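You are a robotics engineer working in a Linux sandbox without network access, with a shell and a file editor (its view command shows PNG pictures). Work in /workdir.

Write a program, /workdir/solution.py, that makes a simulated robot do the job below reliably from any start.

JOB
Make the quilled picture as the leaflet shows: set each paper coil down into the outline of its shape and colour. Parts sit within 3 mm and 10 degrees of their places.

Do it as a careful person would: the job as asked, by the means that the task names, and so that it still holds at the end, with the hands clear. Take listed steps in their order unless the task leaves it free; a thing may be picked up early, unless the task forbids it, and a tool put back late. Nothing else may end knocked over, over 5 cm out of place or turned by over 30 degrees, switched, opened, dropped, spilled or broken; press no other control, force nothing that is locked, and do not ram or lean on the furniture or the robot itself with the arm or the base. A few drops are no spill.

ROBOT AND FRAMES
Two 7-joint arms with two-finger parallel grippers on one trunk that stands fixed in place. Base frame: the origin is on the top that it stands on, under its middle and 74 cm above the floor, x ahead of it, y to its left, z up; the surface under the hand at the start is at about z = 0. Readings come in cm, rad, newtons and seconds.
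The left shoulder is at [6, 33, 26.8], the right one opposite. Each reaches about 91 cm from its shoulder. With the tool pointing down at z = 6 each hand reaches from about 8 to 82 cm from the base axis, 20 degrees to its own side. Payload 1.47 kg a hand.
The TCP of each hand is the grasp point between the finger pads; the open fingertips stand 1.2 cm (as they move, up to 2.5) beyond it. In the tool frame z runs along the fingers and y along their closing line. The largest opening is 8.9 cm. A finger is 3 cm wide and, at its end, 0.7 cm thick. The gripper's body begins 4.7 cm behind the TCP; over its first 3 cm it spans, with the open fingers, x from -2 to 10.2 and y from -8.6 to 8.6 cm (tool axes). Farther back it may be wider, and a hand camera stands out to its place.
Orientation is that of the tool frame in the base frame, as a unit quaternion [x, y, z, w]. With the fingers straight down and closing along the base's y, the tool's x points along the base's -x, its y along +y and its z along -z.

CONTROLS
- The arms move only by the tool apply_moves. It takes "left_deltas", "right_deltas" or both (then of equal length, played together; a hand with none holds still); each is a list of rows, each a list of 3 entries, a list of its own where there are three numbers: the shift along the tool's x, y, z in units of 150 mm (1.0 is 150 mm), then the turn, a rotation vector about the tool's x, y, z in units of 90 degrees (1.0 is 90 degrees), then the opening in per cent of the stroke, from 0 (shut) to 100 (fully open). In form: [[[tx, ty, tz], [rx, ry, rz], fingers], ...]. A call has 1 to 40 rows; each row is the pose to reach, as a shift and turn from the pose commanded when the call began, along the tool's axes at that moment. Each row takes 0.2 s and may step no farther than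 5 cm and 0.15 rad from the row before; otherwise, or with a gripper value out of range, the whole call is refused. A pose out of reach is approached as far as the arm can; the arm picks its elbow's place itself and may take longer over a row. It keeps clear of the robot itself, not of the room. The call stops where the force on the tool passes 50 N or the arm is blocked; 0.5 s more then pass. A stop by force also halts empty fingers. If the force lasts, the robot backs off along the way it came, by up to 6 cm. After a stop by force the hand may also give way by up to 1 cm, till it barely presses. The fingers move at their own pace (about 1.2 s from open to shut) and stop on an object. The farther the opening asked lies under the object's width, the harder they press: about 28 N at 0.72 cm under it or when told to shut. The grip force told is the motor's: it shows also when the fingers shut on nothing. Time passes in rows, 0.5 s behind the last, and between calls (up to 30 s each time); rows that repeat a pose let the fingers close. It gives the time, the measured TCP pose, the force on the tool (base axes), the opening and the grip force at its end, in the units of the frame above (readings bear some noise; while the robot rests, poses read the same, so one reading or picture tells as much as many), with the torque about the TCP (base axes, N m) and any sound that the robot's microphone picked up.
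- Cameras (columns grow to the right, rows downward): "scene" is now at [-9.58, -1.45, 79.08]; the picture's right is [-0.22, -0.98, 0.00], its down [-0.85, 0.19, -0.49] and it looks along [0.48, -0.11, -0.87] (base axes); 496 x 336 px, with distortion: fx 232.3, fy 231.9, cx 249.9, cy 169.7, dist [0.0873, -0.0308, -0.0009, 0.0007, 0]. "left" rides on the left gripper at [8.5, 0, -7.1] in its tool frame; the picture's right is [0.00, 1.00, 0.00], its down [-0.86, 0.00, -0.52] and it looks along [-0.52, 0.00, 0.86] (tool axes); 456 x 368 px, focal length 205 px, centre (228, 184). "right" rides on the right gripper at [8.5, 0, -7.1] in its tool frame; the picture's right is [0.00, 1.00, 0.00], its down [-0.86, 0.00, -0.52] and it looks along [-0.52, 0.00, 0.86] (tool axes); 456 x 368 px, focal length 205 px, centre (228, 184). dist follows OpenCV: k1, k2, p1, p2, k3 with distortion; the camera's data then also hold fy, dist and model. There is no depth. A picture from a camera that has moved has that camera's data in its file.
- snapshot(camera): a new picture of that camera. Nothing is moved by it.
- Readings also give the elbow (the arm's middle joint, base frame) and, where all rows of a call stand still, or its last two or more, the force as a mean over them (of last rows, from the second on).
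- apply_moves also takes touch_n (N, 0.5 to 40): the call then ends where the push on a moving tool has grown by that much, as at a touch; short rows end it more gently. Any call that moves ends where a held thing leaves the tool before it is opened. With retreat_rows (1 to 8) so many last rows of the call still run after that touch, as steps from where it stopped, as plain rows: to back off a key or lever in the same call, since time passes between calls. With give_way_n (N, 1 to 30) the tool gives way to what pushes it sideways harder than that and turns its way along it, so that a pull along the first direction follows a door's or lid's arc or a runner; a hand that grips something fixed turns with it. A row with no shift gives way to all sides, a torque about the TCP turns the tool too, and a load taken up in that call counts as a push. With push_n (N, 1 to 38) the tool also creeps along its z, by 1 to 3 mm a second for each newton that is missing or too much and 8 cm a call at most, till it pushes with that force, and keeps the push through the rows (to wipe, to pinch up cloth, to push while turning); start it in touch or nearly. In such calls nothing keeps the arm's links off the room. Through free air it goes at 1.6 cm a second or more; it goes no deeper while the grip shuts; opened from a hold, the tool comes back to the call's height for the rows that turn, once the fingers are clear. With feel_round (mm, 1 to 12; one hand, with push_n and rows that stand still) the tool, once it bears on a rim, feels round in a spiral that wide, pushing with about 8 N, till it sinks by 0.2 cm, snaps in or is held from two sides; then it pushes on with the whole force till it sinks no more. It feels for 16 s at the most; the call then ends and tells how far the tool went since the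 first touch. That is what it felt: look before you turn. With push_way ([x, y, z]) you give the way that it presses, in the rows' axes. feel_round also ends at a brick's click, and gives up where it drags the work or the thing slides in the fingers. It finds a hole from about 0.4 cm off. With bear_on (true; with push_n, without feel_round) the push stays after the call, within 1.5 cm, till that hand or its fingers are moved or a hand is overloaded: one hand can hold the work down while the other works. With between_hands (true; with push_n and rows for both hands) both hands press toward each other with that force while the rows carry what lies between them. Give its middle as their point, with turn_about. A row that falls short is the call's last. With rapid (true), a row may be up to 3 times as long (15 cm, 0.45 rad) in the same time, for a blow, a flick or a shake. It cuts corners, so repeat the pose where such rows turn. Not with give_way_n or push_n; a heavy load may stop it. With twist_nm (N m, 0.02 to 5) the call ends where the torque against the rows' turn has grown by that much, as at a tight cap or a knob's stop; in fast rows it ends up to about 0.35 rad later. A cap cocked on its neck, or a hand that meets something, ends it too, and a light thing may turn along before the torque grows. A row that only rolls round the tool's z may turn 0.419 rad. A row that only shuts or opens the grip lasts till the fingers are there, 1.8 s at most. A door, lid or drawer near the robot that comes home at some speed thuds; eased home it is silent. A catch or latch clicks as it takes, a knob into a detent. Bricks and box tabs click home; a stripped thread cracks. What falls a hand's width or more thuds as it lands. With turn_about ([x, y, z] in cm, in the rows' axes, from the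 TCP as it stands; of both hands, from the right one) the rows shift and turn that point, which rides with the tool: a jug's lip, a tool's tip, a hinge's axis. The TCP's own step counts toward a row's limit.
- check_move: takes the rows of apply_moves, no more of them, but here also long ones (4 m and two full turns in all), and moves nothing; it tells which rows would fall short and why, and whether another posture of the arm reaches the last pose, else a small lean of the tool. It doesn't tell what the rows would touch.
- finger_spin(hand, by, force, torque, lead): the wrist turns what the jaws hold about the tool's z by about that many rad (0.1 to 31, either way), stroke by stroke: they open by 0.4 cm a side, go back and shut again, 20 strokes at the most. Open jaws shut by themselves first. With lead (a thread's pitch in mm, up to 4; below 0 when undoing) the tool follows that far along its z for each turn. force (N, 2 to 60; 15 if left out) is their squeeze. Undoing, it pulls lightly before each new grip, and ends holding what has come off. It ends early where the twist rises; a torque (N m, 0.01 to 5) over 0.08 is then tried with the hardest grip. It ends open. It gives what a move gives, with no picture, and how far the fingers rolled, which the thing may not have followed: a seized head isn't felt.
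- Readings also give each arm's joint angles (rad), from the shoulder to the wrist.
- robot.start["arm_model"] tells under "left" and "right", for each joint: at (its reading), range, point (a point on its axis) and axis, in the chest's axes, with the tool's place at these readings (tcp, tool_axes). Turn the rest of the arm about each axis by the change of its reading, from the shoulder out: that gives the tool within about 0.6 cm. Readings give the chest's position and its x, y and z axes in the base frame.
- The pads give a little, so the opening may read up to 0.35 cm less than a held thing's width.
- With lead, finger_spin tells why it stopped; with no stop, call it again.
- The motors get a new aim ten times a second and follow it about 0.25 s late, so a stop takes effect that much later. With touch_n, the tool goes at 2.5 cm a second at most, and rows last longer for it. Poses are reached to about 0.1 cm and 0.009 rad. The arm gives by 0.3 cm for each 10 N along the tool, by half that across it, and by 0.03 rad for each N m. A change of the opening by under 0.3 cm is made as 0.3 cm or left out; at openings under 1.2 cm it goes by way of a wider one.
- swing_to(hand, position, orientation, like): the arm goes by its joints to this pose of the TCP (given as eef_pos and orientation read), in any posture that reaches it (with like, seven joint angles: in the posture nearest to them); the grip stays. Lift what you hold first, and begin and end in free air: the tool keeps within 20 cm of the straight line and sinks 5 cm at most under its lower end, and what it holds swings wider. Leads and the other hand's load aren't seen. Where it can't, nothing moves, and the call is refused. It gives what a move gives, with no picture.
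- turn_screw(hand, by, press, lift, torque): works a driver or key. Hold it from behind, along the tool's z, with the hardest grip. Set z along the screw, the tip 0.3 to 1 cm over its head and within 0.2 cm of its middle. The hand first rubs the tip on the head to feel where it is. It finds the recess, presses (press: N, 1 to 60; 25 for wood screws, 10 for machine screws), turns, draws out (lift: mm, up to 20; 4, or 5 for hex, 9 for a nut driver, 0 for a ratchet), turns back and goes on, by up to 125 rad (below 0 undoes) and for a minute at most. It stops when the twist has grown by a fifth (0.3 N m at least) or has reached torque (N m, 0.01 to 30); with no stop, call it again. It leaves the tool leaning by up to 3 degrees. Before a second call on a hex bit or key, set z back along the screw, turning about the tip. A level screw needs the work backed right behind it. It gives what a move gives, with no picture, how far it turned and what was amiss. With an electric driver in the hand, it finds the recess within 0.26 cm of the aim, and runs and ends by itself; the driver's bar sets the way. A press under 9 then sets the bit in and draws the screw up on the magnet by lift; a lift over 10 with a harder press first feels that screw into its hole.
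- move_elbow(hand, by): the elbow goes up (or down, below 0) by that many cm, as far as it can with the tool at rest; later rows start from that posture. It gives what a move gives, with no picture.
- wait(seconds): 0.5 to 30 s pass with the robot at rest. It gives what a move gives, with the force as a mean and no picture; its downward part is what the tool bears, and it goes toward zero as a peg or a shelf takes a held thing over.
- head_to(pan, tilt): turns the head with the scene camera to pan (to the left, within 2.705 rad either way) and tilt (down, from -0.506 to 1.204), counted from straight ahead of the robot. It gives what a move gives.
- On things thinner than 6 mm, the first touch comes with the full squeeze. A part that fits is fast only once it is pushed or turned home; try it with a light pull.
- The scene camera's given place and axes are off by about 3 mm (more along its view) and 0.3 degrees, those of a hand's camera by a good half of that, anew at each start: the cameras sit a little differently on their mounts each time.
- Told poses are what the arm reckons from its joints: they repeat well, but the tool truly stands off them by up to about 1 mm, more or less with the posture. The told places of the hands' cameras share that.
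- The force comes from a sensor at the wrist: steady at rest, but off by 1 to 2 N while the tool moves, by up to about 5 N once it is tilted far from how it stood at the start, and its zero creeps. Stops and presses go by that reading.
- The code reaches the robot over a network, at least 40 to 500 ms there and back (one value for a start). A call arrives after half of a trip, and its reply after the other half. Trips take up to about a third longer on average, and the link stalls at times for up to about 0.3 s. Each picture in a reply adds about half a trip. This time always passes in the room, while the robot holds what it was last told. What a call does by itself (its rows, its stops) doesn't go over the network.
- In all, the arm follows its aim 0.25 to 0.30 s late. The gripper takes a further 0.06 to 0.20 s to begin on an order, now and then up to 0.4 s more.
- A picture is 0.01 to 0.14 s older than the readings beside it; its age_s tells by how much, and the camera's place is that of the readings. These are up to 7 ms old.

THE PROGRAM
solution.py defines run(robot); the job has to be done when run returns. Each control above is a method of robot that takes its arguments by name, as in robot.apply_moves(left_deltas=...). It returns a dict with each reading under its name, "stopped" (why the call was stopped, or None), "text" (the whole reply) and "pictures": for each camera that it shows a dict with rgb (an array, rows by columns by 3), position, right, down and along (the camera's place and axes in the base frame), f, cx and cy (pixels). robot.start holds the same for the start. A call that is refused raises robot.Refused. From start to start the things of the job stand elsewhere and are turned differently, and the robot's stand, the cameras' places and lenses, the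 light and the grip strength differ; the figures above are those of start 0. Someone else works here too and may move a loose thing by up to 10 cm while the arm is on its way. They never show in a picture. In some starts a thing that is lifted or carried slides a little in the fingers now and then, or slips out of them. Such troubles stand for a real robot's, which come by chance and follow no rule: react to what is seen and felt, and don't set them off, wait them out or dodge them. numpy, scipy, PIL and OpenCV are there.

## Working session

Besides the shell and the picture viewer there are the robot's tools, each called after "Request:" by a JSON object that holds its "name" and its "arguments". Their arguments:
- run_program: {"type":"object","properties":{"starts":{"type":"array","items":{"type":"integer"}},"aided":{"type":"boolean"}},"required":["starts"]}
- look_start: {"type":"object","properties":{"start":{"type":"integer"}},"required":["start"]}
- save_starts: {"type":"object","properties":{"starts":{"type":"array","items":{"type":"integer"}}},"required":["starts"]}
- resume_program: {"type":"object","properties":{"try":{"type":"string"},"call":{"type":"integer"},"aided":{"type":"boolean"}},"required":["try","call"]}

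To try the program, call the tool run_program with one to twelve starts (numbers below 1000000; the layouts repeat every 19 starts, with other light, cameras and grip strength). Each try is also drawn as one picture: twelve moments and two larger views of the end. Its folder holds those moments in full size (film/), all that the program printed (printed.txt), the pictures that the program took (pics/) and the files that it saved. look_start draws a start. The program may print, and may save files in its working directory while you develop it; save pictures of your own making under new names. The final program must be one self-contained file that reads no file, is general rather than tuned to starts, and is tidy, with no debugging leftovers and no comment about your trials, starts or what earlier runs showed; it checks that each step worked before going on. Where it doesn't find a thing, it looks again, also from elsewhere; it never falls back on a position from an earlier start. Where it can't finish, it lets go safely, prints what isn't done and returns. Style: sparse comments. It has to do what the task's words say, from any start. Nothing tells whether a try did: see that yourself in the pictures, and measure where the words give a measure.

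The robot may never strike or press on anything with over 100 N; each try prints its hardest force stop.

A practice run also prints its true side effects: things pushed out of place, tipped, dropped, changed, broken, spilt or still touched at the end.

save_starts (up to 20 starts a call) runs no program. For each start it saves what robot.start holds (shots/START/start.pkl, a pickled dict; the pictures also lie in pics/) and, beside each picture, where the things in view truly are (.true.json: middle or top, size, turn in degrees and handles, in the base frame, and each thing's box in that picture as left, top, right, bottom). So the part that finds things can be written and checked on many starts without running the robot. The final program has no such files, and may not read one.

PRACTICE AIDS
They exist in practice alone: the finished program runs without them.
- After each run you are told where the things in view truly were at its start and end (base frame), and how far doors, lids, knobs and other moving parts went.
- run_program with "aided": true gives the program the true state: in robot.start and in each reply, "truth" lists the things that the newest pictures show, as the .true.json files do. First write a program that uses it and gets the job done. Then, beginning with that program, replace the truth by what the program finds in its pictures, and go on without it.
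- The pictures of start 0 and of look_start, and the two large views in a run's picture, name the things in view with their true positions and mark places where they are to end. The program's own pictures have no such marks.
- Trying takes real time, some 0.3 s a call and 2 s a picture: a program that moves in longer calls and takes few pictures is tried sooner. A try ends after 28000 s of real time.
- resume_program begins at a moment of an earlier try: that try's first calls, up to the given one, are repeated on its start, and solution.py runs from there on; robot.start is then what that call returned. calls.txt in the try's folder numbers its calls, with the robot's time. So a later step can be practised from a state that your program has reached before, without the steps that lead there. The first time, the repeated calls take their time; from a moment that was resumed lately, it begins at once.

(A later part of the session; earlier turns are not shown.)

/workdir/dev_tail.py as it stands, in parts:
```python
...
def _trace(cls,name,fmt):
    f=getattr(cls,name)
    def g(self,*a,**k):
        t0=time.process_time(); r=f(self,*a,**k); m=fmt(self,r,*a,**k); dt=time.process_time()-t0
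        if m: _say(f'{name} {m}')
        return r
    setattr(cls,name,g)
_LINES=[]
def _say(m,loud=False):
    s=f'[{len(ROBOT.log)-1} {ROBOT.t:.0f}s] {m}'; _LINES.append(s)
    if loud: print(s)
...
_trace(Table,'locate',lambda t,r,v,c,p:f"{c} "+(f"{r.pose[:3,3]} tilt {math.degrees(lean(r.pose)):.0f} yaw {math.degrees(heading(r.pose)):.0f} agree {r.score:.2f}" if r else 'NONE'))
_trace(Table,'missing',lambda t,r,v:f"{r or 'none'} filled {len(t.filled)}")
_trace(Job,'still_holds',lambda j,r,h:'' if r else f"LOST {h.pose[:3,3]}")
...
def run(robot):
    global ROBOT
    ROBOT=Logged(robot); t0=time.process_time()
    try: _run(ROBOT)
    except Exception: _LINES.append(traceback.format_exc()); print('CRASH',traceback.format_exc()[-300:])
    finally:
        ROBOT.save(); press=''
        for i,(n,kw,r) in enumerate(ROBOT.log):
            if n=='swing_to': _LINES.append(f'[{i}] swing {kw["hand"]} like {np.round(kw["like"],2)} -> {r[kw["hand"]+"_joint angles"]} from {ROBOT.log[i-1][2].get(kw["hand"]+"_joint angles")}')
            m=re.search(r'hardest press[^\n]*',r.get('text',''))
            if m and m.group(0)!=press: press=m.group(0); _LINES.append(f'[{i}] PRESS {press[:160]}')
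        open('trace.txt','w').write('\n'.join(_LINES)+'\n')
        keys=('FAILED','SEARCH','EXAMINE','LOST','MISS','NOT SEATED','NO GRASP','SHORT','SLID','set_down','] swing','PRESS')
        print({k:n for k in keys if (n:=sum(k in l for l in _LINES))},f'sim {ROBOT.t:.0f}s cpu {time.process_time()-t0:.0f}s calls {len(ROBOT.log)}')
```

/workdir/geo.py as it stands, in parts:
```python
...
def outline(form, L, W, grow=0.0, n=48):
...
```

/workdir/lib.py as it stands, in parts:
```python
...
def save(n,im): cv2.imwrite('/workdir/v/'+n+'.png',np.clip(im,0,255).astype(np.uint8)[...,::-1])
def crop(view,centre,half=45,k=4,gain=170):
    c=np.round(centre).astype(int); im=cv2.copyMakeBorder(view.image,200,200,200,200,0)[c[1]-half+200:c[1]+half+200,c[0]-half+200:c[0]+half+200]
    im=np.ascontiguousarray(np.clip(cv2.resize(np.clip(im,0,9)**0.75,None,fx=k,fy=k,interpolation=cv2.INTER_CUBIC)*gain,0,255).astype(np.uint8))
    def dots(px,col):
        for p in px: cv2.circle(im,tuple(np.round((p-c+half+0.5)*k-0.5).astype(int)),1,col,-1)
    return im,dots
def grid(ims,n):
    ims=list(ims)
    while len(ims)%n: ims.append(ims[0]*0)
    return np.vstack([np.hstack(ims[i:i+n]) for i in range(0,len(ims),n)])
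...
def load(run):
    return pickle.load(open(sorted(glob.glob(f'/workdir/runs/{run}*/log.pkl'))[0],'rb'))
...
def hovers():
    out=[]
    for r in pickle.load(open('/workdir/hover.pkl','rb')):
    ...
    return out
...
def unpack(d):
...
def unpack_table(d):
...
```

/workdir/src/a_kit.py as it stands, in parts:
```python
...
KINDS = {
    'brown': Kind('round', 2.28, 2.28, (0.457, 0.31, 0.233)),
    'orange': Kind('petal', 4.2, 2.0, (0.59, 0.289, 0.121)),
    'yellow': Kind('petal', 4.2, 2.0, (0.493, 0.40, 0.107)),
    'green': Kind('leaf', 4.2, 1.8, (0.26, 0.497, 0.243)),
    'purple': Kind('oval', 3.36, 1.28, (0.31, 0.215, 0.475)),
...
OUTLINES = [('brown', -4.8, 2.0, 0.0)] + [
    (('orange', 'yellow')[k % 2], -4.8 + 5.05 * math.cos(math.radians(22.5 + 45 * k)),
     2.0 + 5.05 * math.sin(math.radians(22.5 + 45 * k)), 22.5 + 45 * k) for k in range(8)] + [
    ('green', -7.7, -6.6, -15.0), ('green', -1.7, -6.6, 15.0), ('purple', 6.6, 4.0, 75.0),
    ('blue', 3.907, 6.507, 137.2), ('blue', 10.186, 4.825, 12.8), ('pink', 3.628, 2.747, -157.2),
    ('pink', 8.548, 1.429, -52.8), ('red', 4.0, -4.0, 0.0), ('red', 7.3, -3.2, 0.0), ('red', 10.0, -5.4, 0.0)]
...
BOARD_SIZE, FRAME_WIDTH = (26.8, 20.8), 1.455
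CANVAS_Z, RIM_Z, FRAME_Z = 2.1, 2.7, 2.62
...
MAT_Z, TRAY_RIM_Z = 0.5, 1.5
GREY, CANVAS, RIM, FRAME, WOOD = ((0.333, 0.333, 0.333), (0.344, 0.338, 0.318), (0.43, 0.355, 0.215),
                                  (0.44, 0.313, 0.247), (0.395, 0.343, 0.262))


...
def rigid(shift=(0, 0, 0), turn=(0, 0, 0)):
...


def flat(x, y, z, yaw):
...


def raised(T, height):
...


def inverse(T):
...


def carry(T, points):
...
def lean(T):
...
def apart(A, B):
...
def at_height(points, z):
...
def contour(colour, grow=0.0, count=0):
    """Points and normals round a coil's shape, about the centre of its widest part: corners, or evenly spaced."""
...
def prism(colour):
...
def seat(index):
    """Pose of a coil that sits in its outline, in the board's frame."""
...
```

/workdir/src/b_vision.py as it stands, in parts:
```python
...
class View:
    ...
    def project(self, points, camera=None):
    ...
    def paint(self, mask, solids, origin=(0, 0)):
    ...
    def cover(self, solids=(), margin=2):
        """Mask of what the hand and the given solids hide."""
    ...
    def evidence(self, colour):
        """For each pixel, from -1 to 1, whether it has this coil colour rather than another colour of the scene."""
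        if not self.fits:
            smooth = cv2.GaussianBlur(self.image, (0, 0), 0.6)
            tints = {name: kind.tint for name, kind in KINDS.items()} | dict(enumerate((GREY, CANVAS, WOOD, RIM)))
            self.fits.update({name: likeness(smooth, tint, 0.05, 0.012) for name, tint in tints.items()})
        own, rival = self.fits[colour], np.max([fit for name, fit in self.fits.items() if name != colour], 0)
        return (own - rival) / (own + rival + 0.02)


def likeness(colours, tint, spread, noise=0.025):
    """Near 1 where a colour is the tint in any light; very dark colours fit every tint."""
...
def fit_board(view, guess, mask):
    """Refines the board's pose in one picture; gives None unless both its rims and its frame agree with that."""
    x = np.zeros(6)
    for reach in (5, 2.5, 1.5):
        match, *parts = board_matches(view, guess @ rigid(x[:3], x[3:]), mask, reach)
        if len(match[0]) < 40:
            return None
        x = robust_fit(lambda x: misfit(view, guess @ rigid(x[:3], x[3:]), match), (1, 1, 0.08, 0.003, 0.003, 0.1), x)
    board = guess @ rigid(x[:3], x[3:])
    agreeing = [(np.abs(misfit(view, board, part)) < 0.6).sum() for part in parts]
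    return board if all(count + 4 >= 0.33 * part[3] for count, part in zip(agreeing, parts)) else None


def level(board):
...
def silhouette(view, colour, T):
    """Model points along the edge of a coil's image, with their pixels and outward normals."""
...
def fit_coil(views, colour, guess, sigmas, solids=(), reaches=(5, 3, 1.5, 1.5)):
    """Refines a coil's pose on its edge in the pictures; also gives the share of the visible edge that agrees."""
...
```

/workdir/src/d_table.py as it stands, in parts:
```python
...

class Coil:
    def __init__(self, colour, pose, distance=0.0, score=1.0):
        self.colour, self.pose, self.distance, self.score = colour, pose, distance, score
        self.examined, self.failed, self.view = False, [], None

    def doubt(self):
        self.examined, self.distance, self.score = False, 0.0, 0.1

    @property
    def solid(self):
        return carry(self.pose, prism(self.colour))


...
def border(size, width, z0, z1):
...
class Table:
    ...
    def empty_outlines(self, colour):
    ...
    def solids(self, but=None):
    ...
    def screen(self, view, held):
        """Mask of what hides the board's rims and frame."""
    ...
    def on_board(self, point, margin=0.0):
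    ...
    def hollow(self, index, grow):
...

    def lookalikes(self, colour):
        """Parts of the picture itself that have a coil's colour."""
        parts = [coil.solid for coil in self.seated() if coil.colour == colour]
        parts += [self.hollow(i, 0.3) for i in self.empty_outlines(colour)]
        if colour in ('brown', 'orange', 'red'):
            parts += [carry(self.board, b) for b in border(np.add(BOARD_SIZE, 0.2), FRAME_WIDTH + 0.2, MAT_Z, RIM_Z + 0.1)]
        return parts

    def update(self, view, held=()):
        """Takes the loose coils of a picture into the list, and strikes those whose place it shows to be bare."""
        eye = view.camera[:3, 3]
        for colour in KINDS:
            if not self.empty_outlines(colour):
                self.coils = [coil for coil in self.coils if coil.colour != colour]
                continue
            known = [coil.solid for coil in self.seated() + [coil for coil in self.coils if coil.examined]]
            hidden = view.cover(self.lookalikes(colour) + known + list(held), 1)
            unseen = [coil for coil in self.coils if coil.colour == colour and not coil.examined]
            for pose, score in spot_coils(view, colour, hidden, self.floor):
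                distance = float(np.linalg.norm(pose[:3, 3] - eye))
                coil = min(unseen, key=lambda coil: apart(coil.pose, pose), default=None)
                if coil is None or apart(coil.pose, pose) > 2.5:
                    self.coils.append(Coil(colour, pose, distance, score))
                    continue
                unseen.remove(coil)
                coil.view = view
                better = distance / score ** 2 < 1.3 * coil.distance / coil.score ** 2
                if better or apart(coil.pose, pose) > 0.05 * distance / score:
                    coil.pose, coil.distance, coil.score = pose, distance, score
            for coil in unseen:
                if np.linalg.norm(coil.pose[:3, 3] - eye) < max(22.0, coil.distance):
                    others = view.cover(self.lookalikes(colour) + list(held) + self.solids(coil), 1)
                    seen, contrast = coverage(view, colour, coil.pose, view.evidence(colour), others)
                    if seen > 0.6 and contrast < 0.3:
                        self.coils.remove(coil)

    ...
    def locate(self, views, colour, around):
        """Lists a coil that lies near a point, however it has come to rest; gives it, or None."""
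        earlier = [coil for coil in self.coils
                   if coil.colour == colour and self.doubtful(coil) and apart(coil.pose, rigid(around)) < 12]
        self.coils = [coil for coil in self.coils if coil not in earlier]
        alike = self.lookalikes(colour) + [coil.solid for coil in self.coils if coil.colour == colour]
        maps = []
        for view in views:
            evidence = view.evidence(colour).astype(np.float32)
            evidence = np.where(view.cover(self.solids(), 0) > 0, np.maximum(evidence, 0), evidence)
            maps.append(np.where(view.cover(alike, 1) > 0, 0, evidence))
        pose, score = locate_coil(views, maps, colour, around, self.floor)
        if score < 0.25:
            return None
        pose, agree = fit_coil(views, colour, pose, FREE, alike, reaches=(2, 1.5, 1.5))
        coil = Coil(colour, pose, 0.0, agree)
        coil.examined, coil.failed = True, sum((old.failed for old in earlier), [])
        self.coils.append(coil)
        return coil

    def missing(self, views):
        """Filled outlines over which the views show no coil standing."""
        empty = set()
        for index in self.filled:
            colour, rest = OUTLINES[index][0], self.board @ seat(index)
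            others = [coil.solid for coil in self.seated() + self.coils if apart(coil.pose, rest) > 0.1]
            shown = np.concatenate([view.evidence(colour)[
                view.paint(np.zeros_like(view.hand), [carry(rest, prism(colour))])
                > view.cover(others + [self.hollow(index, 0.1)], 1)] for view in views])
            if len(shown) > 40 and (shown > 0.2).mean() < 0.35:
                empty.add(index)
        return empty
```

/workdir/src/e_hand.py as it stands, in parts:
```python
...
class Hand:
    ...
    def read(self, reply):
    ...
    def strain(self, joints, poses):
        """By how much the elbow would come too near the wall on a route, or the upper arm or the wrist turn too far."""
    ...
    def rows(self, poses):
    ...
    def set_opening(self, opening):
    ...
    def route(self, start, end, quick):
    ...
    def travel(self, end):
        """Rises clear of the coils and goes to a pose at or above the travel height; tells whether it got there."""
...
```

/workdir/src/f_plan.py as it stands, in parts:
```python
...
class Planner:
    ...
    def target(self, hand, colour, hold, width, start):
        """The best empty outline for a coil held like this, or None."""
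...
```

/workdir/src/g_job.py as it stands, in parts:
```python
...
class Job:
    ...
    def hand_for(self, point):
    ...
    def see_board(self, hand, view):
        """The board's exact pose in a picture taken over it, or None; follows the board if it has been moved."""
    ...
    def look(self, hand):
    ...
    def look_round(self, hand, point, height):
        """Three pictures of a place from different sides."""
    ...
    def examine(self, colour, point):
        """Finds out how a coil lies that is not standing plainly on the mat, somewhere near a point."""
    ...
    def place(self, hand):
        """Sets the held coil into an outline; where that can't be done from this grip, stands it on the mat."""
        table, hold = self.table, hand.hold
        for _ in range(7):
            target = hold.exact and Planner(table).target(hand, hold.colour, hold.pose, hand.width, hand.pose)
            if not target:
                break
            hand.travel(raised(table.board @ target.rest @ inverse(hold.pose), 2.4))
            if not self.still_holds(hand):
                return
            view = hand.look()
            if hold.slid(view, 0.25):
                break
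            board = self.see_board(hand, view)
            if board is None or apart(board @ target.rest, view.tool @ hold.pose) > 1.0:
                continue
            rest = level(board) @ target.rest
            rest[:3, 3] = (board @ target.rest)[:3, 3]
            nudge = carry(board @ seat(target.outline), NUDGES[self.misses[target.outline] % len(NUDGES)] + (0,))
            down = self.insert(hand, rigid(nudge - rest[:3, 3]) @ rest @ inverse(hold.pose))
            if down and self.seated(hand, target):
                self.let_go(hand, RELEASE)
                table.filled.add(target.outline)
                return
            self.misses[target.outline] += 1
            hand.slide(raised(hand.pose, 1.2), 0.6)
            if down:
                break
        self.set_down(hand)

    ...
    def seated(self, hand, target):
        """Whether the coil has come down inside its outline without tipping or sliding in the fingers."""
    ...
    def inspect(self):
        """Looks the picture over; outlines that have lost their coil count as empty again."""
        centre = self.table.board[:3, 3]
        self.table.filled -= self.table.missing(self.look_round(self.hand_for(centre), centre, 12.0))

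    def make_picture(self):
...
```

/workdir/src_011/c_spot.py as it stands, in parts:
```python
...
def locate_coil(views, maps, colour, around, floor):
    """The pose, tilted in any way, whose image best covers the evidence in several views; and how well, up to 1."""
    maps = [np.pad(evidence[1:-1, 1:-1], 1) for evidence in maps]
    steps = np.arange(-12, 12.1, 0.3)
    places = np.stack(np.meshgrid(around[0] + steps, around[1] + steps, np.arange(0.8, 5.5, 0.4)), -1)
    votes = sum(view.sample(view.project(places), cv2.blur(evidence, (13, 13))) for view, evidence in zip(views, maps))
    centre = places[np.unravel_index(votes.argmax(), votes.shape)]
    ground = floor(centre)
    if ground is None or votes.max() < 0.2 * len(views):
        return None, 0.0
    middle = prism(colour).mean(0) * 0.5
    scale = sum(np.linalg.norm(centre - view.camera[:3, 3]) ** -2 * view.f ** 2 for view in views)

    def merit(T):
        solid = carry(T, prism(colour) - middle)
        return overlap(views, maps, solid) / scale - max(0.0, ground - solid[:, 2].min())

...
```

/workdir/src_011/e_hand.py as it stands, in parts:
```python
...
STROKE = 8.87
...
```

```bash
cd /workdir && cat > t48.py <<'E'
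from lib import *
from collections import defaultdict
D=defaultdict(list); EV=defaultdict(list)
H=hovers()
for r in H[::3]:
    v=r['view']; v.fits={}
    T=unpack_table(r['table']) if 'table' in r else None
    if T is None: print(r.keys()); break
    mask=T.screen(v,r.get('held',[]))
    for i,o in enumerate(OUTLINES):
        if i in T.filled: continue
        ring=carry(T.board@seat(i),contour(o[0],-0.15)[0])
        a=v.paint(np.zeros_like(v.hand),[at_height(ring,CANVAS_Z)])&v.paint(np.zeros_like(v.hand),[at_height(ring,RIM_Z)])&(mask==0)
        if a.sum()>60:
            px=v.image[a>0]; m=np.median(px,0); D[o[0]].append(np.r_[m/m.sum(),m.sum()]); EV[o[0]].append([(v.evidence(c)[a>0]>.2).mean() for c in KINDS])
print(list(KINDS))
for c in D: print(c,len(D[c]),np.median(D[c],0),np.std(D[c],0),'coil',KINDS[c].tint,'\n     ev',np.mean(EV[c],0).round(2))
E
python3 t48.py; python3 - <<'E'
import pickle
r=pickle.load(open('/workdir/hover.pkl','rb'))[0]; print({k:type(v) for k,v in r.items()})
E
cat /workdir/t38.py | head -20
```

```text
dict_keys(['k', 'run', 'view', 'guess', 'fit', 'filled', 'loose', 'hold'])
['brown', 'orange', 'yellow', 'green', 'purple', 'blue', 'pink', 'red']
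{'k': <class 'int'>, 'run': <class 'str'>, 'view': <class 'dict'>, 'guess': <class 'numpy.ndarray'>, 'fit': <class 'tuple'>, 'filled': <class 'set'>, 'loose': <class 'list'>, 'hold': <class 'NoneType'>}
from lib import *
H=hovers(); D=[]; S=rigid((-.02,-.05,0)); prev=None; fails=0; false=[0,0]; rng=np.random.default_rng(0)
for r in H:
    v=r['view']; b,a=r['fit']; g=r['guess']@S
    T=Table(g,None); T.filled=r['filled']; held=r['loose']+([carry(v.tool@r['hold'][1],prism(r['hold'][0]))] if r['hold'] else [])
    mask=T.screen(v,held); n=fit_board(v,g,mask)
    if n is None: print('FAIL',r['run'],r['k'],a,len(r['filled'])); continue
    m,rims,fr=board_matches(v,n,mask,1.5); ag=[(np.abs(misfit(v,n,p))<.6).sum()/max(1,p[3]) for p in (rims,fr)]
    if r['hold'] and v.tool[2,3]<8.5:
        spot=carry(inverse(n),(v.tool@r['hold'][1])[:3,3]); spot[2]=2.9; spot[:2]=spot[:2]
        d=(carry(n,spot)-carry(b@S,spot))@v.tool[:3,:3]*10; pair=np.full(3,np.nan)
        if prev is not None and prev[0]==r['k']-3: pair=(carry(n,spot)-carry(prev[1],spot))@v.tool[:3,:3]*10
        prev=(r['k'],n)
        D.append(np.r_[d if a>0 else d*np.nan,pair,ag,rims[3],fr[3],len(r['filled']),np.median(misfit(v,n,fr)),int(r['run'].split('start')[1])])
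        for dist in (0.8,3):
            ang=rng.uniform(0,7); T.board=g@flat(dist*np.cos(ang),dist*np.sin(ang),0,rng.normal()*.03*dist); f=fit_board(v,T.board,T.screen(v,held))
            if f is not None and np.linalg.norm((carry(f,spot)-carry(n,spot))[:2])>.08: false[dist>1]+=1
D=np.array(D); print(len(D),'false accepts',false)
for lo,hi in ((0,5),(5,11),(11,15),(15,19)):
    k=(D[:,10]>=lo)&(D[:,10]<hi); print(lo,k.sum(),'vs old med',np.nanmedian(D[k,:3],0).round(2),'sd',np.nanstd(D[k,:3],0).round(2),'bottom-hover',np.nanmedian(D[k,3:6],0).round(2),np.nanstd(D[k,3:6],0).round(2),'min agree',D[k,6:8].min(0).round(2),'min n',D[k,8:10].min(0))
```

```bash
cd /workdir && cat > t48.py <<'E'
from lib import *
from collections import defaultdict
D=defaultdict(list); EV=defaultdict(list)
H=hovers()
for r in H[::2]:
    v=r['view']; v.fits={}
    T=Table(r['guess']@rigid((-.02,-.05,0)),None); T.filled=r['filled']; held=r['loose']+([carry(v.tool@r['hold'][1],prism(r['hold'][0]))] if r['hold'] else [])
    mask=v.cover(T.solids()+held,3)
    for i,o in enumerate(OUTLINES):
        if i in T.filled: continue
        ring=carry(T.board@seat(i),contour(o[0],-0.15)[0])
        a=v.paint(np.zeros_like(v.hand),[at_height(ring,CANVAS_Z)])&v.paint(np.zeros_like(v.hand),[at_height(ring,RIM_Z)])&(mask==0)
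        if a.sum()>60:
            px=v.image[a>0]; m=np.median(px,0); D[o[0]].append(np.r_[m/m.sum(),m.sum()]); EV[o[0]].append([(v.evidence(c)[a>0]>.2).mean() for c in KINDS])
    v.fits={}
print(list(KINDS))
for c in D: print(c,len(D[c]),np.median(D[c],0),np.std(D[c],0),'coil',KINDS[c].tint,'\n     ev',np.mean(EV[c],0).round(2))
E
python3 t48.py
```

```text
['brown', 'orange', 'yellow', 'green', 'purple', 'blue', 'pink', 'red']
brown 25 [0.451 0.315 0.234 1.21 ] [0.042 0.005 0.038 0.405] coil (0.457, 0.31, 0.233) 
     ev [0.54 0.11 0.   0.   0.   0.   0.   0.  ]
orange 141 [0.539 0.312 0.149 1.752] [0.037 0.007 0.033 0.538] coil (0.59, 0.289, 0.121) 
     ev [0.18 0.71 0.   0.   0.   0.   0.   0.  ]
yellow 214 [0.462 0.393 0.142 2.102] [0.028 0.008 0.03  0.613] coil (0.493, 0.4, 0.107) 
     ev [0.   0.   0.64 0.   0.   0.   0.   0.  ]
green 112 [0.282 0.455 0.263 1.618] [0.01  0.02  0.021 0.362] coil (0.26, 0.497, 0.243) 
     ev [0.   0.   0.   0.94 0.   0.   0.   0.  ]
blue 179 [0.202 0.301 0.495 1.073] [0.016 0.004 0.018 0.461] coil (0.16, 0.275, 0.565) 
     ev [0.   0.   0.   0.   0.04 0.87 0.   0.  ]
pink 89 [0.431 0.248 0.323 2.034] [0.017 0.007 0.013 0.461] coil (0.453, 0.224, 0.323) 
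     ev [0.02 0.   0.   0.   0.   0.   0.93 0.  ]
red 124 [0.537 0.227 0.236 1.446] [0.032 0.016 0.016 0.229] coil (0.625, 0.18, 0.195) 
     ev [0.1  0.   0.   0.   0.   0.   0.   0.53]
purple 39 [0.321 0.234 0.442 1.356] [0.012 0.015 0.019 0.32 ] coil (0.31, 0.215, 0.475) 
     ev [0.   0.   0.   0.   0.92 0.   0.01 0.  ]
```

```bash
cd /workdir && cat > t49.py <<'E'
from lib import *
M=[]
for f in ('c1.pkl','c2.pkl'): M+=pickle.load(open(f,'rb'))[1]
def sits(T,V,index,off=np.eye(4)):
    colour, rest = OUTLINES[index][0], T.board @ seat(index)
    others = [coil.solid for coil in T.seated() + T.coils if apart(coil.pose, rest) > 0.1]
    rest=rest@off
    pose,agree=fit_coil(V,colour,rest,(0.1,0.1,0.1,0.02,0.02,0.03),others+[carry(rest@inverse(T.board@seat(index)),T.hollow(index,0.3))],reaches=(2.5,1.5))
    return agree,apart(pose,rest),pose[2,3]-rest[2,3],math.degrees(lean(pose))
A=[];B=[];rng=np.random.default_rng(0)
for m in M:
    T=unpack_table(m['table']); V=[unpack(v) for v in m['views']]
    for v in V:
        b=fit_board(v,T.board,T.screen(v,[]))
        if b is not None: T.board=level(b)
    R=np.array([sits(T,V,i) for i in range(19)]); f=np.array([i in T.filled for i in range(19)]); A+=list(R[f])
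    print(m['run'],m['k'],'low',[(i,R[i].round(2)) for i in range(19) if f[i] and R[i,0]<.55],'| empty',[(i,R[i].round(2)) for i in range(19) if not f[i]])
    for i in T.filled:
        a=rng.uniform(0,7); d=rng.uniform(0,.6); B.append(sits(T,V,i,flat(d*np.cos(a),d*np.sin(a),-.6,rng.normal()*.1)))
print(np.percentile(A,[0,1,5,50,95,99,100],axis=0)); print(np.percentile(B,[0,1,5,50,95,99,100],axis=0))
B=np.array(B); print(((B[:,0]>.45)&(B[:,1]<.25)&(np.abs(B[:,2])<.25)).mean())
E
python3 t49.py 2>&1 | sed 's/array//g'
```

```text
011_start1 949 low [(2, ([0., 0., 0., 0.])), (8, ([0., 0., 0., 0.])), (9, ([ 0.53,  0.06, -0.01,  0.43])), (13, ([0., 0., 0., 0.])), (15, ([0., 0., 0., 0.]))] | empty [(0, ([0.64, 0.07, 0.23, 0.05])), (18, ([0.23, 0.06, 0.05, 0.06]))]
011_start6 548 low [(5, ([0., 0., 0., 0.])), (10, ([0.53, 0.05, 0.03, 0.28])), (15, ([0., 0., 0., 0.]))] | empty [(18, ([0., 0., 0., 0.]))]
011_start6 692 low [] | empty [(5, ([0., 0., 0., 0.])), (18, ([0., 0., 0., 0.]))]
011_start6 857 low [(16, ([0., 0., 0., 0.]))] | empty [(5, ([0., 0., 0., 0.])), (18, ([0., 0., 0., 0.]))]
011_start4 835 low [(5, ([0., 0., 0., 0.])), (8, ([0., 0., 0., 0.])), (14, ([0., 0., 0., 0.])), (15, ([0., 0., 0., 0.])), (17, ([0., 0., 0., 0.]))] | empty [(12, ([0., 0., 0., 0.]))]
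011_start4 1084 low [(2, ([0., 0., 0., 0.])), (8, ([0.29, 0.01, 0.  , 0.29])), (10, ([0.47, 0.02, 0.  , 0.28])), (13, ([0., 0., 0., 0.])), (15, ([0., 0., 0., 0.]))] | empty [(12, ([0., 0., 0., 0.]))]
011_start4 1157 low [(2, ([0., 0., 0., 0.])), (8, ([ 0.35,  0.02, -0.06,  0.61])), (13, ([0., 0., 0., 0.])), (14, ([0., 0., 0., 0.])), (15, ([0., 0., 0., 0.]))] | empty [(6, ([ 0.92,  0.02, -0.02,  0.03]))]
011_start16 824 low [(4, ([0.47, 0.06, 0.  , 0.21])), (5, ([0., 0., 0., 0.])), (8, ([0.32, 0.02, 0.01, 0.21]))] | empty [(12, ([0., 0., 0., 0.])), (13, ([0., 0., 0., 0.])), (14, ([0., 0., 0., 0.])), (15, ([0., 0., 0., 0.]))]
011_start16 1360 low [(0, ([0., 0., 0., 0.])), (5, ([0., 0., 0., 0.])), (10, ([ 0.52,  0.03, -0.03,  0.2 ]))] | empty [(12, ([0., 0., 0., 0.])), (13, ([0., 0., 0., 0.])), (14, ([0., 0., 0., 0.])), (15, ([0., 0., 0., 0.]))]
011_start16 1888 low [(0, ([0., 0., 0., 0.])), (5, ([0., 0., 0., 0.])), (8, ([0.37, 0.07, 0.02, 0.07]))] | empty [(12, ([0., 0., 0., 0.])), (13, ([0., 0., 0., 0.])), (14, ([0., 0., 0., 0.])), (15, ([0., 0., 0., 0.]))]
011_start12 1115 low [(0, ([0., 0., 0., 0.])), (8, ([0., 0., 0., 0.])), (14, ([0., 0., 0., 0.])), (15, ([0., 0., 0., 0.]))] | empty [(13, ([0., 0., 0., 0.])), (17, ([0., 0., 0., 0.]))]
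011_start12 1392 low [(0, ([0., 0., 0., 0.])), (2, ([0.41, 0.06, 0.05, 0.24])), (8, ([0., 0., 0., 0.])), (14, ([0., 0., 0., 0.])), (15, ([0., 0., 0., 0.]))] | empty [(17, ([0., 0., 0., 0.]))]
011_start12 1628 low [(0, ([0., 0., 0., 0.])), (2, ([0.47, 0.02, 0.02, 0.17])), (7, ([0., 0., 0., 0.])), (8, ([0., 0., 0., 0.])), (14, ([0., 0., 0., 0.])), (15, ([0., 0., 0., 0.])), (16, ([0., 0., 0., 0.]))] | empty [(17, ([0., 0., 0., 0.]))]
[[ 0.     0.    -0.079  0.   ]
 [ 0.     0.    -0.058  0.   ]
 [ 0.     0.    -0.036  0.   ]
 [ 0.783  0.036  0.002  0.051]
 [ 1.     0.109  0.065  0.394]
 [ 1.     0.132  0.095  0.583]
 [ 1.     0.151  0.109  0.62 ]]
[[ 0.     0.    -0.062  0.   ]
 [ 0.     0.    -0.055  0.   ]
 [ 0.     0.    -0.005  0.   ]
 [ 0.333  0.078  0.06   0.12 ]
 [ 0.705  0.213  0.37   0.598]
 [ 0.854  0.267  0.465  0.924]
 [ 0.88   0.296  0.512  1.037]]
0.18099547511312217
```

```bash
cd /workdir && cat > t49.py <<'E'
from lib import *
M=[]
for f in ('c1.pkl','c2.pkl'): M+=pickle.load(open(f,'rb'))[1]
def sits(T,V,index,off=np.eye(4)):
    colour, rest = OUTLINES[index][0], T.board @ seat(index)
    others = [coil.solid for coil in T.seated() + T.coils if apart(coil.pose, rest) > 0.1]+[T.hollow(i,0.1) for i in range(19) if i not in T.filled and i!=index]
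    solid=carry(rest@off,prism(colour)); ins=[];out=[]
    for v in V:
        e=v.evidence(colour); hid=v.cover(others,1); body=v.paint(np.zeros_like(hid),[solid])
        ins.append(e[body>np.maximum(hid,v.cover([carry(rest@off@inverse(rest),T.hollow(index,0.0))],1))])
        k=np.ones((3,3),np.uint8); ring=(cv2.dilate(body,k,iterations=4)>np.maximum(hid,cv2.dilate(body,k,iterations=2))); out.append(e[ring])
    ins=np.concatenate(ins); out=np.concatenate(out)
    return (ins>.2).mean(),(out>.35).mean(),len(out)
A=[];B=[];rng=np.random.default_rng(0)
for m in M:
    T=unpack_table(m['table']); V=[unpack(v) for v in m['views']]
    for v in V:
        b=fit_board(v,T.board,T.screen(v,[]))
        if b is not None: T.board=level(b)
    R=np.array([sits(T,V,i) for i in range(19)]); f=np.array([i in T.filled for i in range(19)]); A+=list(R[f])
    print(m['run'],m['k'],'odd',[(i,R[i].round(2)) for i in range(19) if f[i] and R[i,1]>.03],'| empty',[(i,R[i].round(2)) for i in range(19) if not f[i]])
    for i in T.filled:
        a=rng.uniform(0,7); d=rng.uniform(.15,.4); B.append(sits(T,V,i,flat(d*np.cos(a),d*np.sin(a),-.6,rng.normal()*.05)))
print(np.percentile(A,[0,1,5,50,95,99,100],axis=0)); print(np.percentile(B,[0,1,5,25,50,95,99,100],axis=0))
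E
python3 t49.py 2>&1 | sed 's/array//g'
```

```text
011_start1 949 odd [] | empty [(0, ([  0.87,   0.  , 620.  ])), (18, ([  0.,   0., 727.]))]
011_start6 548 odd [] | empty [(18, ([  0.,   0., 796.]))]
011_start6 692 odd [] | empty [(5, ([  0.71,   0.  , 661.  ])), (18, ([  0.,   0., 788.]))]
011_start6 857 odd [] | empty [(5, ([  0.58,   0.  , 668.  ])), (18, ([  0.,   0., 801.]))]
011_start4 835 odd [] | empty [(12, ([  0.,   0., 873.]))]
011_start4 1084 odd [] | empty [(12, ([  0.,   0., 875.]))]
011_start4 1157 odd [] | empty [(6, ([  0.47,   0.  , 989.  ]))]
011_start16 824 odd [] | empty [(12, ([  0.,   0., 950.])), (13, ([  0.,   0., 719.])), (14, ([  0.,   0., 656.])), (15, ([  0.,   0., 510.]))]
011_start16 1360 odd [] | empty [(12, ([  0.,   0., 948.])), (13, ([  0.,   0., 712.])), (14, ([  0.,   0., 656.])), (15, ([  0.,   0., 514.]))]
011_start16 1888 odd [] | empty [(12, ([  0.,   0., 943.])), (13, ([  0.,   0., 716.])), (14, ([  0.,   0., 653.])), (15, ([  0.,   0., 510.]))]
011_start12 1115 odd [] | empty [(13, ([  0.,   0., 748.])), (17, ([  0.,   0., 678.]))]
011_start12 1392 odd [(3, ([  0.72,   0.06, 988.  ]))] | empty [(17, ([  0.,   0., 672.]))]
011_start12 1628 odd [(3, ([  0.75,   0.07, 993.  ]))] | empty [(17, ([  0.,   0., 681.]))]
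[[   0.32     0.     446.   ]
 [   0.344    0.     472.4  ]
 [   0.467    0.     574.   ]
 [   0.659    0.     880.   ]
 [   0.825    0.008 1099.   ]
 [   0.914    0.02  1220.8  ]
 [   0.946    0.073 1236.   ]]
[[   0.365    0.     432.   ]
 [   0.481    0.003  485.4  ]
 [   0.607    0.015  549.   ]
 [   0.73     0.058  704.   ]
 [   0.812    0.095  860.   ]
 [   0.928    0.276 1048.   ]
 [   0.94     0.352 1170.6  ]
 [   0.985    0.361 1184.   ]]
```

```bash
cd /workdir && cat > t50.py <<'E'
from lib import *
M=[]
for f in ('c1.pkl','c2.pkl'): M+=pickle.load(open(f,'rb'))[1]
ims=[]
for k,i in ((0,0),(11,3)):
    m=M[k]; T=unpack_table(m['table']); V=[unpack(v) for v in m['views']]
    for v in V:
        b=fit_board(v,T.board,T.screen(v,[]))
        if b is not None: T.board=level(b)
    print(m['run'],m['k'],(T.board@seat(i))[:3,3])
    for v in V:
        im,dots=crop(v,v.project((T.board@seat(i))[:3,3]),50,3,130); dots(silhouette(v,OUTLINES[i][0],T.board@seat(i))[1],(0,255,255)); ims.append(im)
save('a',grid(ims,3))
L=load('011_start1'); last=None
for i,(n,k,r) in enumerate(L):
    for t in r.get('truth',[]) or []:
        if t['name'].startswith('brown') and t['centre']!=last: last=t['centre']; print(i,last,t['tilt'])
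E
python3 t50.py
```

```text
011_start1 949 [37.481 11.693  2.9  ]
011_start12 1392 [37.963  2.785  2.9  ]
0 [39.0, 40.9, 1.3] 0
34 [39.1, 40.9, 1.3] 1
36 [37.5, 13.0, 3.5] 0
259 [37.6, 12.9, 3.5] 2
260 [37.7, 12.8, 3.5] 0
264 [37.6, 12.0, 3.4] 31
274 [37.5, 11.9, 3.3] 24
```

View /workdir/v/a.png

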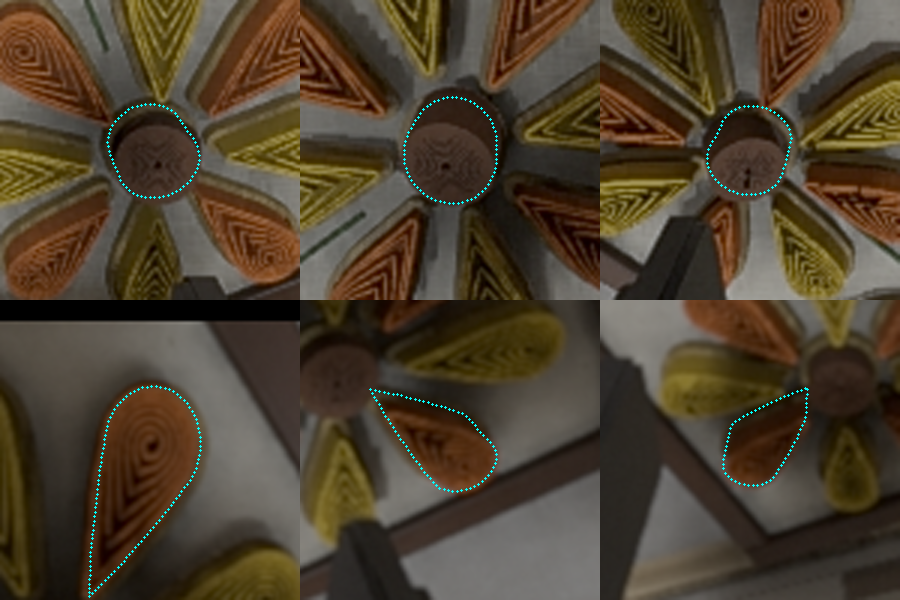

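```bash
cd /workdir && python3 - <<'E'
p='src/d_table.py'; s=open(p).read()
a=s.index("    def lookalikes(self, colour):"); b=s.index("    def update(self")
s=s[:a]+'''    def hollows(self, colour, grow):
        """Empty outlines whose floor may be taken for this colour."""
        kin = next((group for group in KINDRED if colour in group), [colour])
        return [self.hollow(i, grow) for other in kin for i in self.empty_outlines(other)]

    def lookalikes(self, colour):
        """Seated coils, and the frame, if they have about this colour."""
        parts = [coil.solid for coil in self.seated() if coil.colour == colour]
        if colour in ('brown', 'orange', 'red'):
            parts += [carry(self.board, b) for b in border(np.add(BOARD_SIZE, 0.2), FRAME_WIDTH + 0.2, MAT_Z, RIM_Z + 0.1)]
        return parts

'''+s[b:]
s=s.replace('''            hidden = view.cover(self.lookalikes(colour) + known + list(held), 1)
''','''            alike = self.lookalikes(colour) + self.hollows(colour, 0.3) + list(held)
            hidden = view.cover(alike + known, 1)
''')
s=s.replace("others = view.cover(self.lookalikes(colour) + list(held) + self.solids(coil), 1)","others = view.cover(alike + self.solids(coil), 1)")
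s=s.replace('''            maps.append(np.where(view.cover(alike, 1) > 0, 0, evidence))
        pose, score = locate_coil(views, maps, colour, around, self.floor)
        if score < 0.25:
''','''            evidence = np.where(view.cover(self.hollows(colour, 0.05), 1) > 0, np.minimum(evidence, 0.3 * evidence), evidence)
            maps.append(np.where(view.cover(alike, 1) > 0, 0, evidence))
        pose, score = locate_coil(views, maps, colour, around, self.floor)
        print('score',round(score,2),end=' ')
        if score < 0.1:
''')
a=s.index("    def missing(self")
s=s[:a]+'''    def vacant(self, index, views):
        """Whether the views show that no coil stands up out of an outline."""
        colour, rest = OUTLINES[index][0], self.board @ seat(index)
        others = [coil.solid for coil in self.seated() + self.coils if apart(coil.pose, rest) > 0.1]
        shown = np.concatenate([view.evidence(colour)[
            view.paint(np.zeros_like(view.hand), [carry(rest, prism(colour))])
            > view.cover(others + [self.hollow(index, 0.0)], 1)] for view in views])
        return len(shown) > 40 and (shown > 0.2).mean() < 0.08
'''
s=s.replace("class Coil:","KINDRED = (('brown', 'orange', 'red', 'pink'), ('purple', 'blue'))\n\n\nclass Coil:",1)
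open(p,'w').write(s)
p='src/c_spot.py'; s=open(p).read()
s=s.replace("votes.max() < 0.2 * len(views)","votes.max() < 0.1 * len(views)")
open(p,'w').write(s)
p='src/g_job.py'; s=open(p).read()
s=s.replace('''            board = self.see_board(hand, view)
            if board is None or apart''','''            board = self.see_board(hand, view)
            if board is None:
                hand.travel(raised(hand.pose, 5.0))
                view = hand.look()
                board = self.see_board(hand, view)
            if board is None or apart''')
s=s.replace('''                table.filled.add(target.outline)
                return
''','''                table.filled.add(target.outline)
                if table.vacant(target.outline, [self.look(hand)]):
                    table.filled.remove(target.outline)
                    self.examine(hold.colour, rest[:3, 3])
                return
''')
s=s.replace('''        self.table.filled -= self.table.missing(self.look_round(self.hand_for(centre), centre, 12.0))
''','''        views = self.look_round(self.hand_for(centre), centre, 12.0)
        self.table.filled -= {index for index in self.table.filled if self.table.vacant(index, views)}
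''')
open(p,'w').write(s)
E
python3 t47.py 0 1 2 5 9 16 17 18 22 23 34 35 36 37 42 43 45 | sed 's/array//g;s/np.float64//g;s/listed.*->/->/'
```

```text
score 0.14 0 1 42 brown [37.5 11.7  7.8] -> (([37.51, 13.02,  3.8 ]), 67, (0.31)) true [(([37.5, 13. ,  3.5]), 0)] 0.6
score 0.17 1 1 52 brown [37.5 13.4  3.2] -> (([37.48, 13.09,  3.82]), 67, (0.36)) true [(([37.5, 13. ,  3.5]), 0)] 0.6
score 0.16 2 1 62 brown [37.5 13.3  3.2] -> (([37.47, 13.07,  3.74]), 71, (0.3)) true [(([37.5, 13. ,  3.5]), 0)] 0.6
score 0.19 5 1 93 brown [37.5 13.3  3.2] -> (([37.45, 13.12,  3.66]), 74, (0.31)) true [(([37.5, 13. ,  3.5]), 0)] 0.6
score 0.17 9 1 135 brown [37.6 13.3  3.2] -> (([37.46, 13.08,  3.7 ]), 73, (0.31)) true [(([37.5, 13. ,  3.5]), 0)] 0.6
score 0.17 16 1 209 brown [37.5 13.3  3.2] -> (([37.46, 13.09,  3.75]), 73, (0.34)) true [(([37.5, 13. ,  3.5]), 0)] 0.6
score 0.0 17 1 288 orange [ 38.9 -21.4   1.3] -> None true [(([ 38.52, -18.6 ,   1.3 ]), 0)] 0.1
score 0.55 18 6 475 red [ 16.4 -31.4   0.8] -> (([ 16.21, -31.09,   0.86]), 1, (0.99)) true [] 0.6
score 0.15 22 6 591 orange [34.5  6.8  0. ] -> (([34.57, 10.4 ,  3.1 ]), 7, (0.54)) true [(([34.49, 10.52,  2.9 ]), 0)] 0.7
score 0.0 23 6 599 orange [34.6 -5.2  0. ] -> None true [(([38.43,  1.09,  2.9 ]), 0)] 0.7
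score 0.17 34 4 1128 yellow [30.  11.6  0. ] -> (([27.42, 12.48,  2.9 ]), 14, (0.49)) true [(([27.39, 12.43,  2.9 ]), 0)] 0.7
score 0.23 35 4 1136 yellow [29.9 -0.3  0. ] -> (([27.48, 12.28,  3.29]), 57, (0.4)) true [(([29.95,  5.7 ,  2.9 ]), 0)] 0.7
score 0.0 36 16 114 yellow [ 26.9 -21.6   1.3] -> None true [(([ 26.8 , -21.52,   1.3 ]), 0)] 0.1
score 0.0 37 16 368 pink [ 26.  -30.4   1.3] -> None true [(([32.79, 22.24,  1.3 ]), 0)] 0.1
score 0.73 42 16 1570 blue [ 35.4 -23.4   7.8] -> (([ 35.82, -16.35,   3.55]), 0, (0.81)) true [(([ 35.81, -16.23,   3.5 ]), 0)] 0.7
score 0.74 43 16 1578 blue [ 35.8 -16.3   3.5] -> (([ 35.82, -16.33,   3.51]), 1, (0.87)) true [(([ 35.81, -16.23,   3.5 ]), 0)] 0.7
score -0.08 45 12 38 orange [35.7  7.4  2.9] -> None true [(([40.3, -5.4,  1.3]), 0)] 0.7
```

```bash
cd /workdir && cat > t51.py <<'E'
from lib import *
C=pickle.load(open('c1.pkl','rb'))[0]; c=C[1]; V=[unpack(v) for v in c['views']]; T=flat(37.5,13,3.5,0); ims=[]
for v in V:
    top=v.paint(np.zeros_like(v.hand),[carry(T,at_height(contour('brown',-.1)[0],.8))]); body=cv2.erode(v.paint(np.zeros_like(v.hand),[carry(T,prism('brown'))]),np.ones((3,3),np.uint8))>cv2.dilate(top,np.ones((5,5),np.uint8))
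    e=v.evidence('brown')
    for name,m in (('top',top>0),('wall',body)):
        px=v.image[m]; print(name,m.sum(),np.median(px/px.sum(1,keepdims=True),0),np.percentile(px.sum(1),[10,50,90]),'ev',e[m].mean().round(2),{k:round(float(f[m].mean()),2) for k,f in v.fits.items() if f[m].mean()>.05})
    im,dots=crop(v,v.project(T[:3,3]),50,3,150); ims.append(im)
for v in V:
    w=copy.copy(v); e=v.evidence('brown'); w.image=np.stack([np.clip(-e,0,1),np.clip(e,0,1),0*e],-1)*2; im,dots=crop(w,v.project(T[:3,3]),50,3,120); dots(silhouette(v,'brown',T)[1],(255,255,255)); ims.append(im)
save('a',grid(ims,3))
E
python3 t51.py
```

```text
top 608 [0.463 0.307 0.23 ] [0.812 0.966 1.135] ev 0.44 {'brown': 0.95, 2: 0.15, 3: 0.36}
wall 217 [0.489 0.307 0.202] [0.488 0.632 0.777] ev 0.33 {'brown': 0.67, 'orange': 0.11, 2: 0.08, 3: 0.31}
top 598 [0.456 0.308 0.237] [0.945 1.166 1.292] ev 0.44 {'brown': 0.95, 2: 0.2, 3: 0.36}
wall 211 [0.537 0.302 0.163] [0.412 0.458 0.51 ] ev -0.39 {'brown': 0.27, 'orange': 0.54, 'yellow': 0.11, 3: 0.12}
top 568 [0.465 0.307 0.227] [0.691 0.911 1.125] ev 0.4 {'brown': 0.9, 2: 0.16, 3: 0.37}
wall 226 [0.517 0.3   0.183] [0.458 0.504 0.551] ev 0.09 {'brown': 0.41, 'orange': 0.31, 'yellow': 0.08, 3: 0.17}
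```

View /workdir/v/a.png

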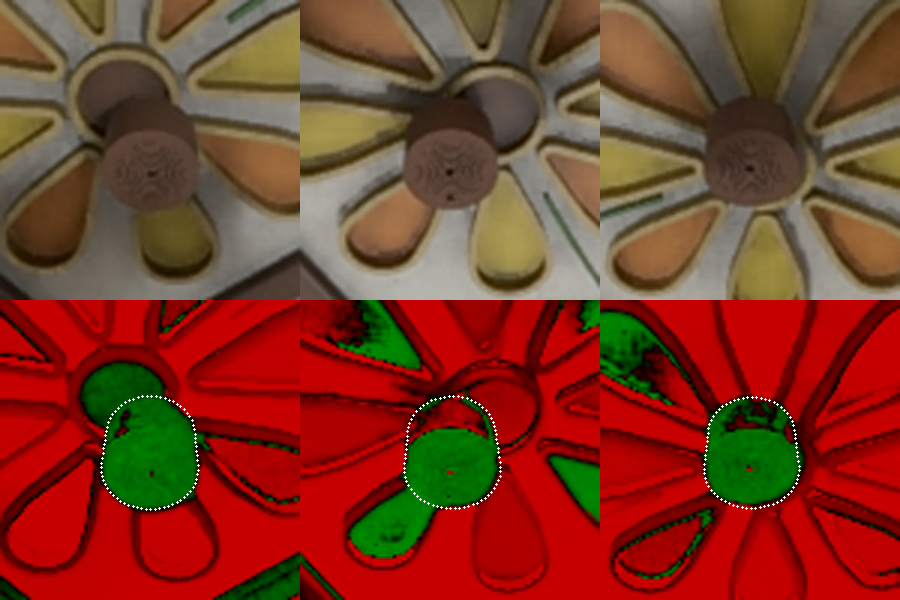

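```bash
cd /workdir && python3 - <<'E'
p='src/b_vision.py'; s=open(p).read()
s=s.replace('''            self.fits.update({name: likeness(smooth, tint, 0.05, 0.012) for name, tint in tints.items()})
''','''            self.fits.update({name: likeness(smooth, tint, 0.05, 0.012) for name, tint in tints.items()})
            shaded = likeness(smooth, SHADED_BROWN, 0.05, 0.012) * np.clip((0.9 - smooth.sum(-1)) / 0.3, 0, 1)
            self.fits['brown'] = np.maximum(self.fits['brown'], shaded)
''')
open(p,'w').write(s)
p='src/a_kit.py'; s=open(p).read()
s=s.replace('''GREY, CANVAS, RIM, FRAME, WOOD = ((0.333, 0.333, 0.333), (0.344, 0.338, 0.318), (0.43, 0.355, 0.215),
                                  (0.44, 0.313, 0.247), (0.395, 0.343, 0.262))
''','''GREY, CANVAS, RIM = (0.333, 0.333, 0.333), (0.344, 0.338, 0.318), (0.43, 0.355, 0.215)
FRAME, WOOD, SHADED_BROWN = (0.44, 0.313, 0.247), (0.395, 0.343, 0.262), (0.52, 0.302, 0.178)
''')
open(p,'w').write(s)
E
python3 t47.py 0 1 2 5 9 16 22 34 35 45 | sed 's/array//g;s/np.float64//g;s/listed.*->/->/'
```

```text
score 0.24 0 1 42 brown [37.5 11.7  7.8] -> (([37.52, 13.04,  3.53]), 1, (0.61)) true [(([37.5, 13. ,  3.5]), 0)] 0.6
score 0.22 1 1 52 brown [37.5 13.4  3.2] -> (([37.5 , 13.06,  3.51]), 1, (0.65)) true [(([37.5, 13. ,  3.5]), 0)] 0.6
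score 0.22 2 1 62 brown [37.5 13.3  3.2] -> (([37.51, 13.05,  3.5 ]), 1, (0.64)) true [(([37.5, 13. ,  3.5]), 0)] 0.6
score 0.23 5 1 93 brown [37.5 13.3  3.2] -> (([37.51, 13.07,  3.5 ]), 0, (0.65)) true [(([37.5, 13. ,  3.5]), 0)] 0.6
score 0.23 9 1 135 brown [37.6 13.3  3.2] -> (([37.51, 13.04,  3.51]), 1, (0.68)) true [(([37.5, 13. ,  3.5]), 0)] 0.6
score 0.23 16 1 209 brown [37.5 13.3  3.2] -> (([37.5 , 13.06,  3.51]), 1, (0.65)) true [(([37.5, 13. ,  3.5]), 0)] 0.6
score 0.12 22 6 591 orange [34.5  6.8  0. ] -> (([34.61, 10.22,  3.29]), 61, (0.39)) true [(([34.49, 10.52,  2.9 ]), 0)] 0.7
score 0.17 34 4 1128 yellow [30.  11.6  0. ] -> (([27.42, 12.48,  2.9 ]), 14, (0.49)) true [(([27.39, 12.43,  2.9 ]), 0)] 0.7
score 0.23 35 4 1136 yellow [29.9 -0.3  0. ] -> (([27.48, 12.28,  3.29]), 57, (0.4)) true [(([29.95,  5.7 ,  2.9 ]), 0)] 0.8
score -0.09 45 12 38 orange [35.7  7.4  2.9] -> None true [(([40.3, -5.4,  1.3]), 0)] 0.8
```

```bash
cd /workdir && python3 - <<'E'
p='src/d_table.py'; s=open(p).read()
s=s.replace("        print('score',round(score,2),end=' ')\n","")
s=s.replace('''        coil = Coil(colour, pose, 0.0, agree)
''','''        for rest in [self.board @ seat(index) for index in self.empty_outlines(colour)]:
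            if apart(rest, pose) < 0.5 and pose[2, 3] < rest[2, 3] + 0.5:
                pose = rest
        coil = Coil(colour, pose, 0.0, agree)
''')
open(p,'w').write(s)
p='src/b_vision.py'; s=open(p).read()
s=s.replace("count + 4 >= 0.33 * part[3]","count + 4 >= 0.28 * part[3]")
open(p,'w').write(s)
p='dev_tail.py'; s=open(p).read()
s=s.replace('''_trace(Table,'missing',lambda t,r,v:f"{r or 'none'} filled {len(t.filled)}")''','''_trace(Table,'vacant',lambda t,r,i,v:f"VACANT {i}" if r else '')
_trace(Job,'inspect',lambda j,r:f"filled {len(j.table.filled)}")
_trace(Job,'see_board',lambda j,r,h,v:'UNSEEN' if r is None and j.table.on_board(v.tool[:3,3],-1) else '')''')
s=s.replace("'set_down','] swing','PRESS')","'set_down','] swing','PRESS','VACANT','UNSEEN','DROP')")
s=s.replace("        open('trace.txt'","""        cal=getattr(ROBOT,'cal',None); el=[(-carry(inverse(cal['table'][1]),r[s+'_elbow'])[1],i) for i,(n,kw,r) in enumerate(ROBOT.log) for s in ('right',) if cal and s+'_elbow' in r]
        if el: _LINES.append(f'[0] elbow {max(el)}')
        open('trace.txt'""")
open(p,'w').write(s)
E
python3 t38.py | tail -5
cat > exp4.py <<'E'
_travel=Hand.travel; _DROPS={'rng':None,'n':0}
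def _dropping(self,end):
    if _DROPS['rng'] is None: _DROPS['rng']=np.random.default_rng(int(abs(self.robot.start['left_eef_pos'][0]*1000+self.robot.start['right_eef_pos'][1]*77)))
    rng=_DROPS['rng']
    if self.hold and apart(self.pose,end)>5 and _DROPS['n']<8 and rng.random()<0.33:
        _DROPS['n']+=1; poses=self.route(self.pose,end,False)
        if self.strain(self.joints,poses)<0 and len(poses)<40:
            k=min(len(poses)-1,int(len(poses)*rng.uniform(0.25,1.15))); rows=self.rows(poses+[poses[-1]]*3)[:40]
            for r in rows[k:]: r[2]=100*(self.width+0.9)/STROKE
            self.read(self.robot.apply_moves(**{self.side+'_deltas':rows})); self.set_opening(self.opening)
            _say(f'DROP {self.hold.colour} at {poses[k][:3,3]}')
    return _travel(self,end)
Hand.travel=_dropping
E
python3 build.py devlog.py dev_tail.py exp4.py
```

```text
0 53 vs old med [-0.07 -0.01  0.12] sd [0.11 0.08 0.26] bottom-hover [ 0.24 -0.   -0.15] [0.16 0.13 0.17] min agree [0.46 0.58] min n [52. 50.]
5 73 vs old med [ 0.01  0.06 -0.02] sd [0.25 0.28 0.28] bottom-hover [ 0.22 -0.02 -0.19] [0.26 0.18 0.27] min agree [0.4  0.33] min n [30. 29.]
11 141 vs old med [ 0.17 -0.03 -0.22] sd [0.13 0.25 0.33] bottom-hover [ 0.12  0.1  -0.27] [0.15 0.2  0.15] min agree [0.32 0.44] min n [44. 49.]
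15 54 vs old med [0.06 0.17 0.09] sd [0.1  0.09 0.1 ] bottom-hover [ 0.11  0.13 -0.27] [0.13 0.09 0.12] min agree [0.35 0.86] min n [99. 32.]
[(np.float64(0.0), np.float64(-0.03)), (np.float64(4.0), np.float64(-0.01)), (np.float64(6.0), np.float64(0.04)), (np.float64(12.0), np.float64(0.01)), (np.float64(16.0), np.float64(0.03))]
1844 lines
```

```bash
cd /workdir && python3 t38.py | grep -i "false\|FAIL"; rm -rf src_013; cp -r src src_013; rm -f runs/00[2-9]*/log.pkl.bak; du -sh runs/*
```

```text
321 false accepts [28, 0]
13M	runs/002_start0
28M	runs/003_start0
35M	runs/004_start0
5.4M	runs/005_start18
4.5M	runs/006_start2
48M	runs/007_start3
202M	runs/008_start3
148M	runs/008_start4
23M	runs/009_start3
362M	runs/011_start0
492M	runs/011_start1
447M	runs/011_start12
589M	runs/011_start16
322M	runs/011_start4
215M	runs/011_start6
4.6M	runs/012_start0
```

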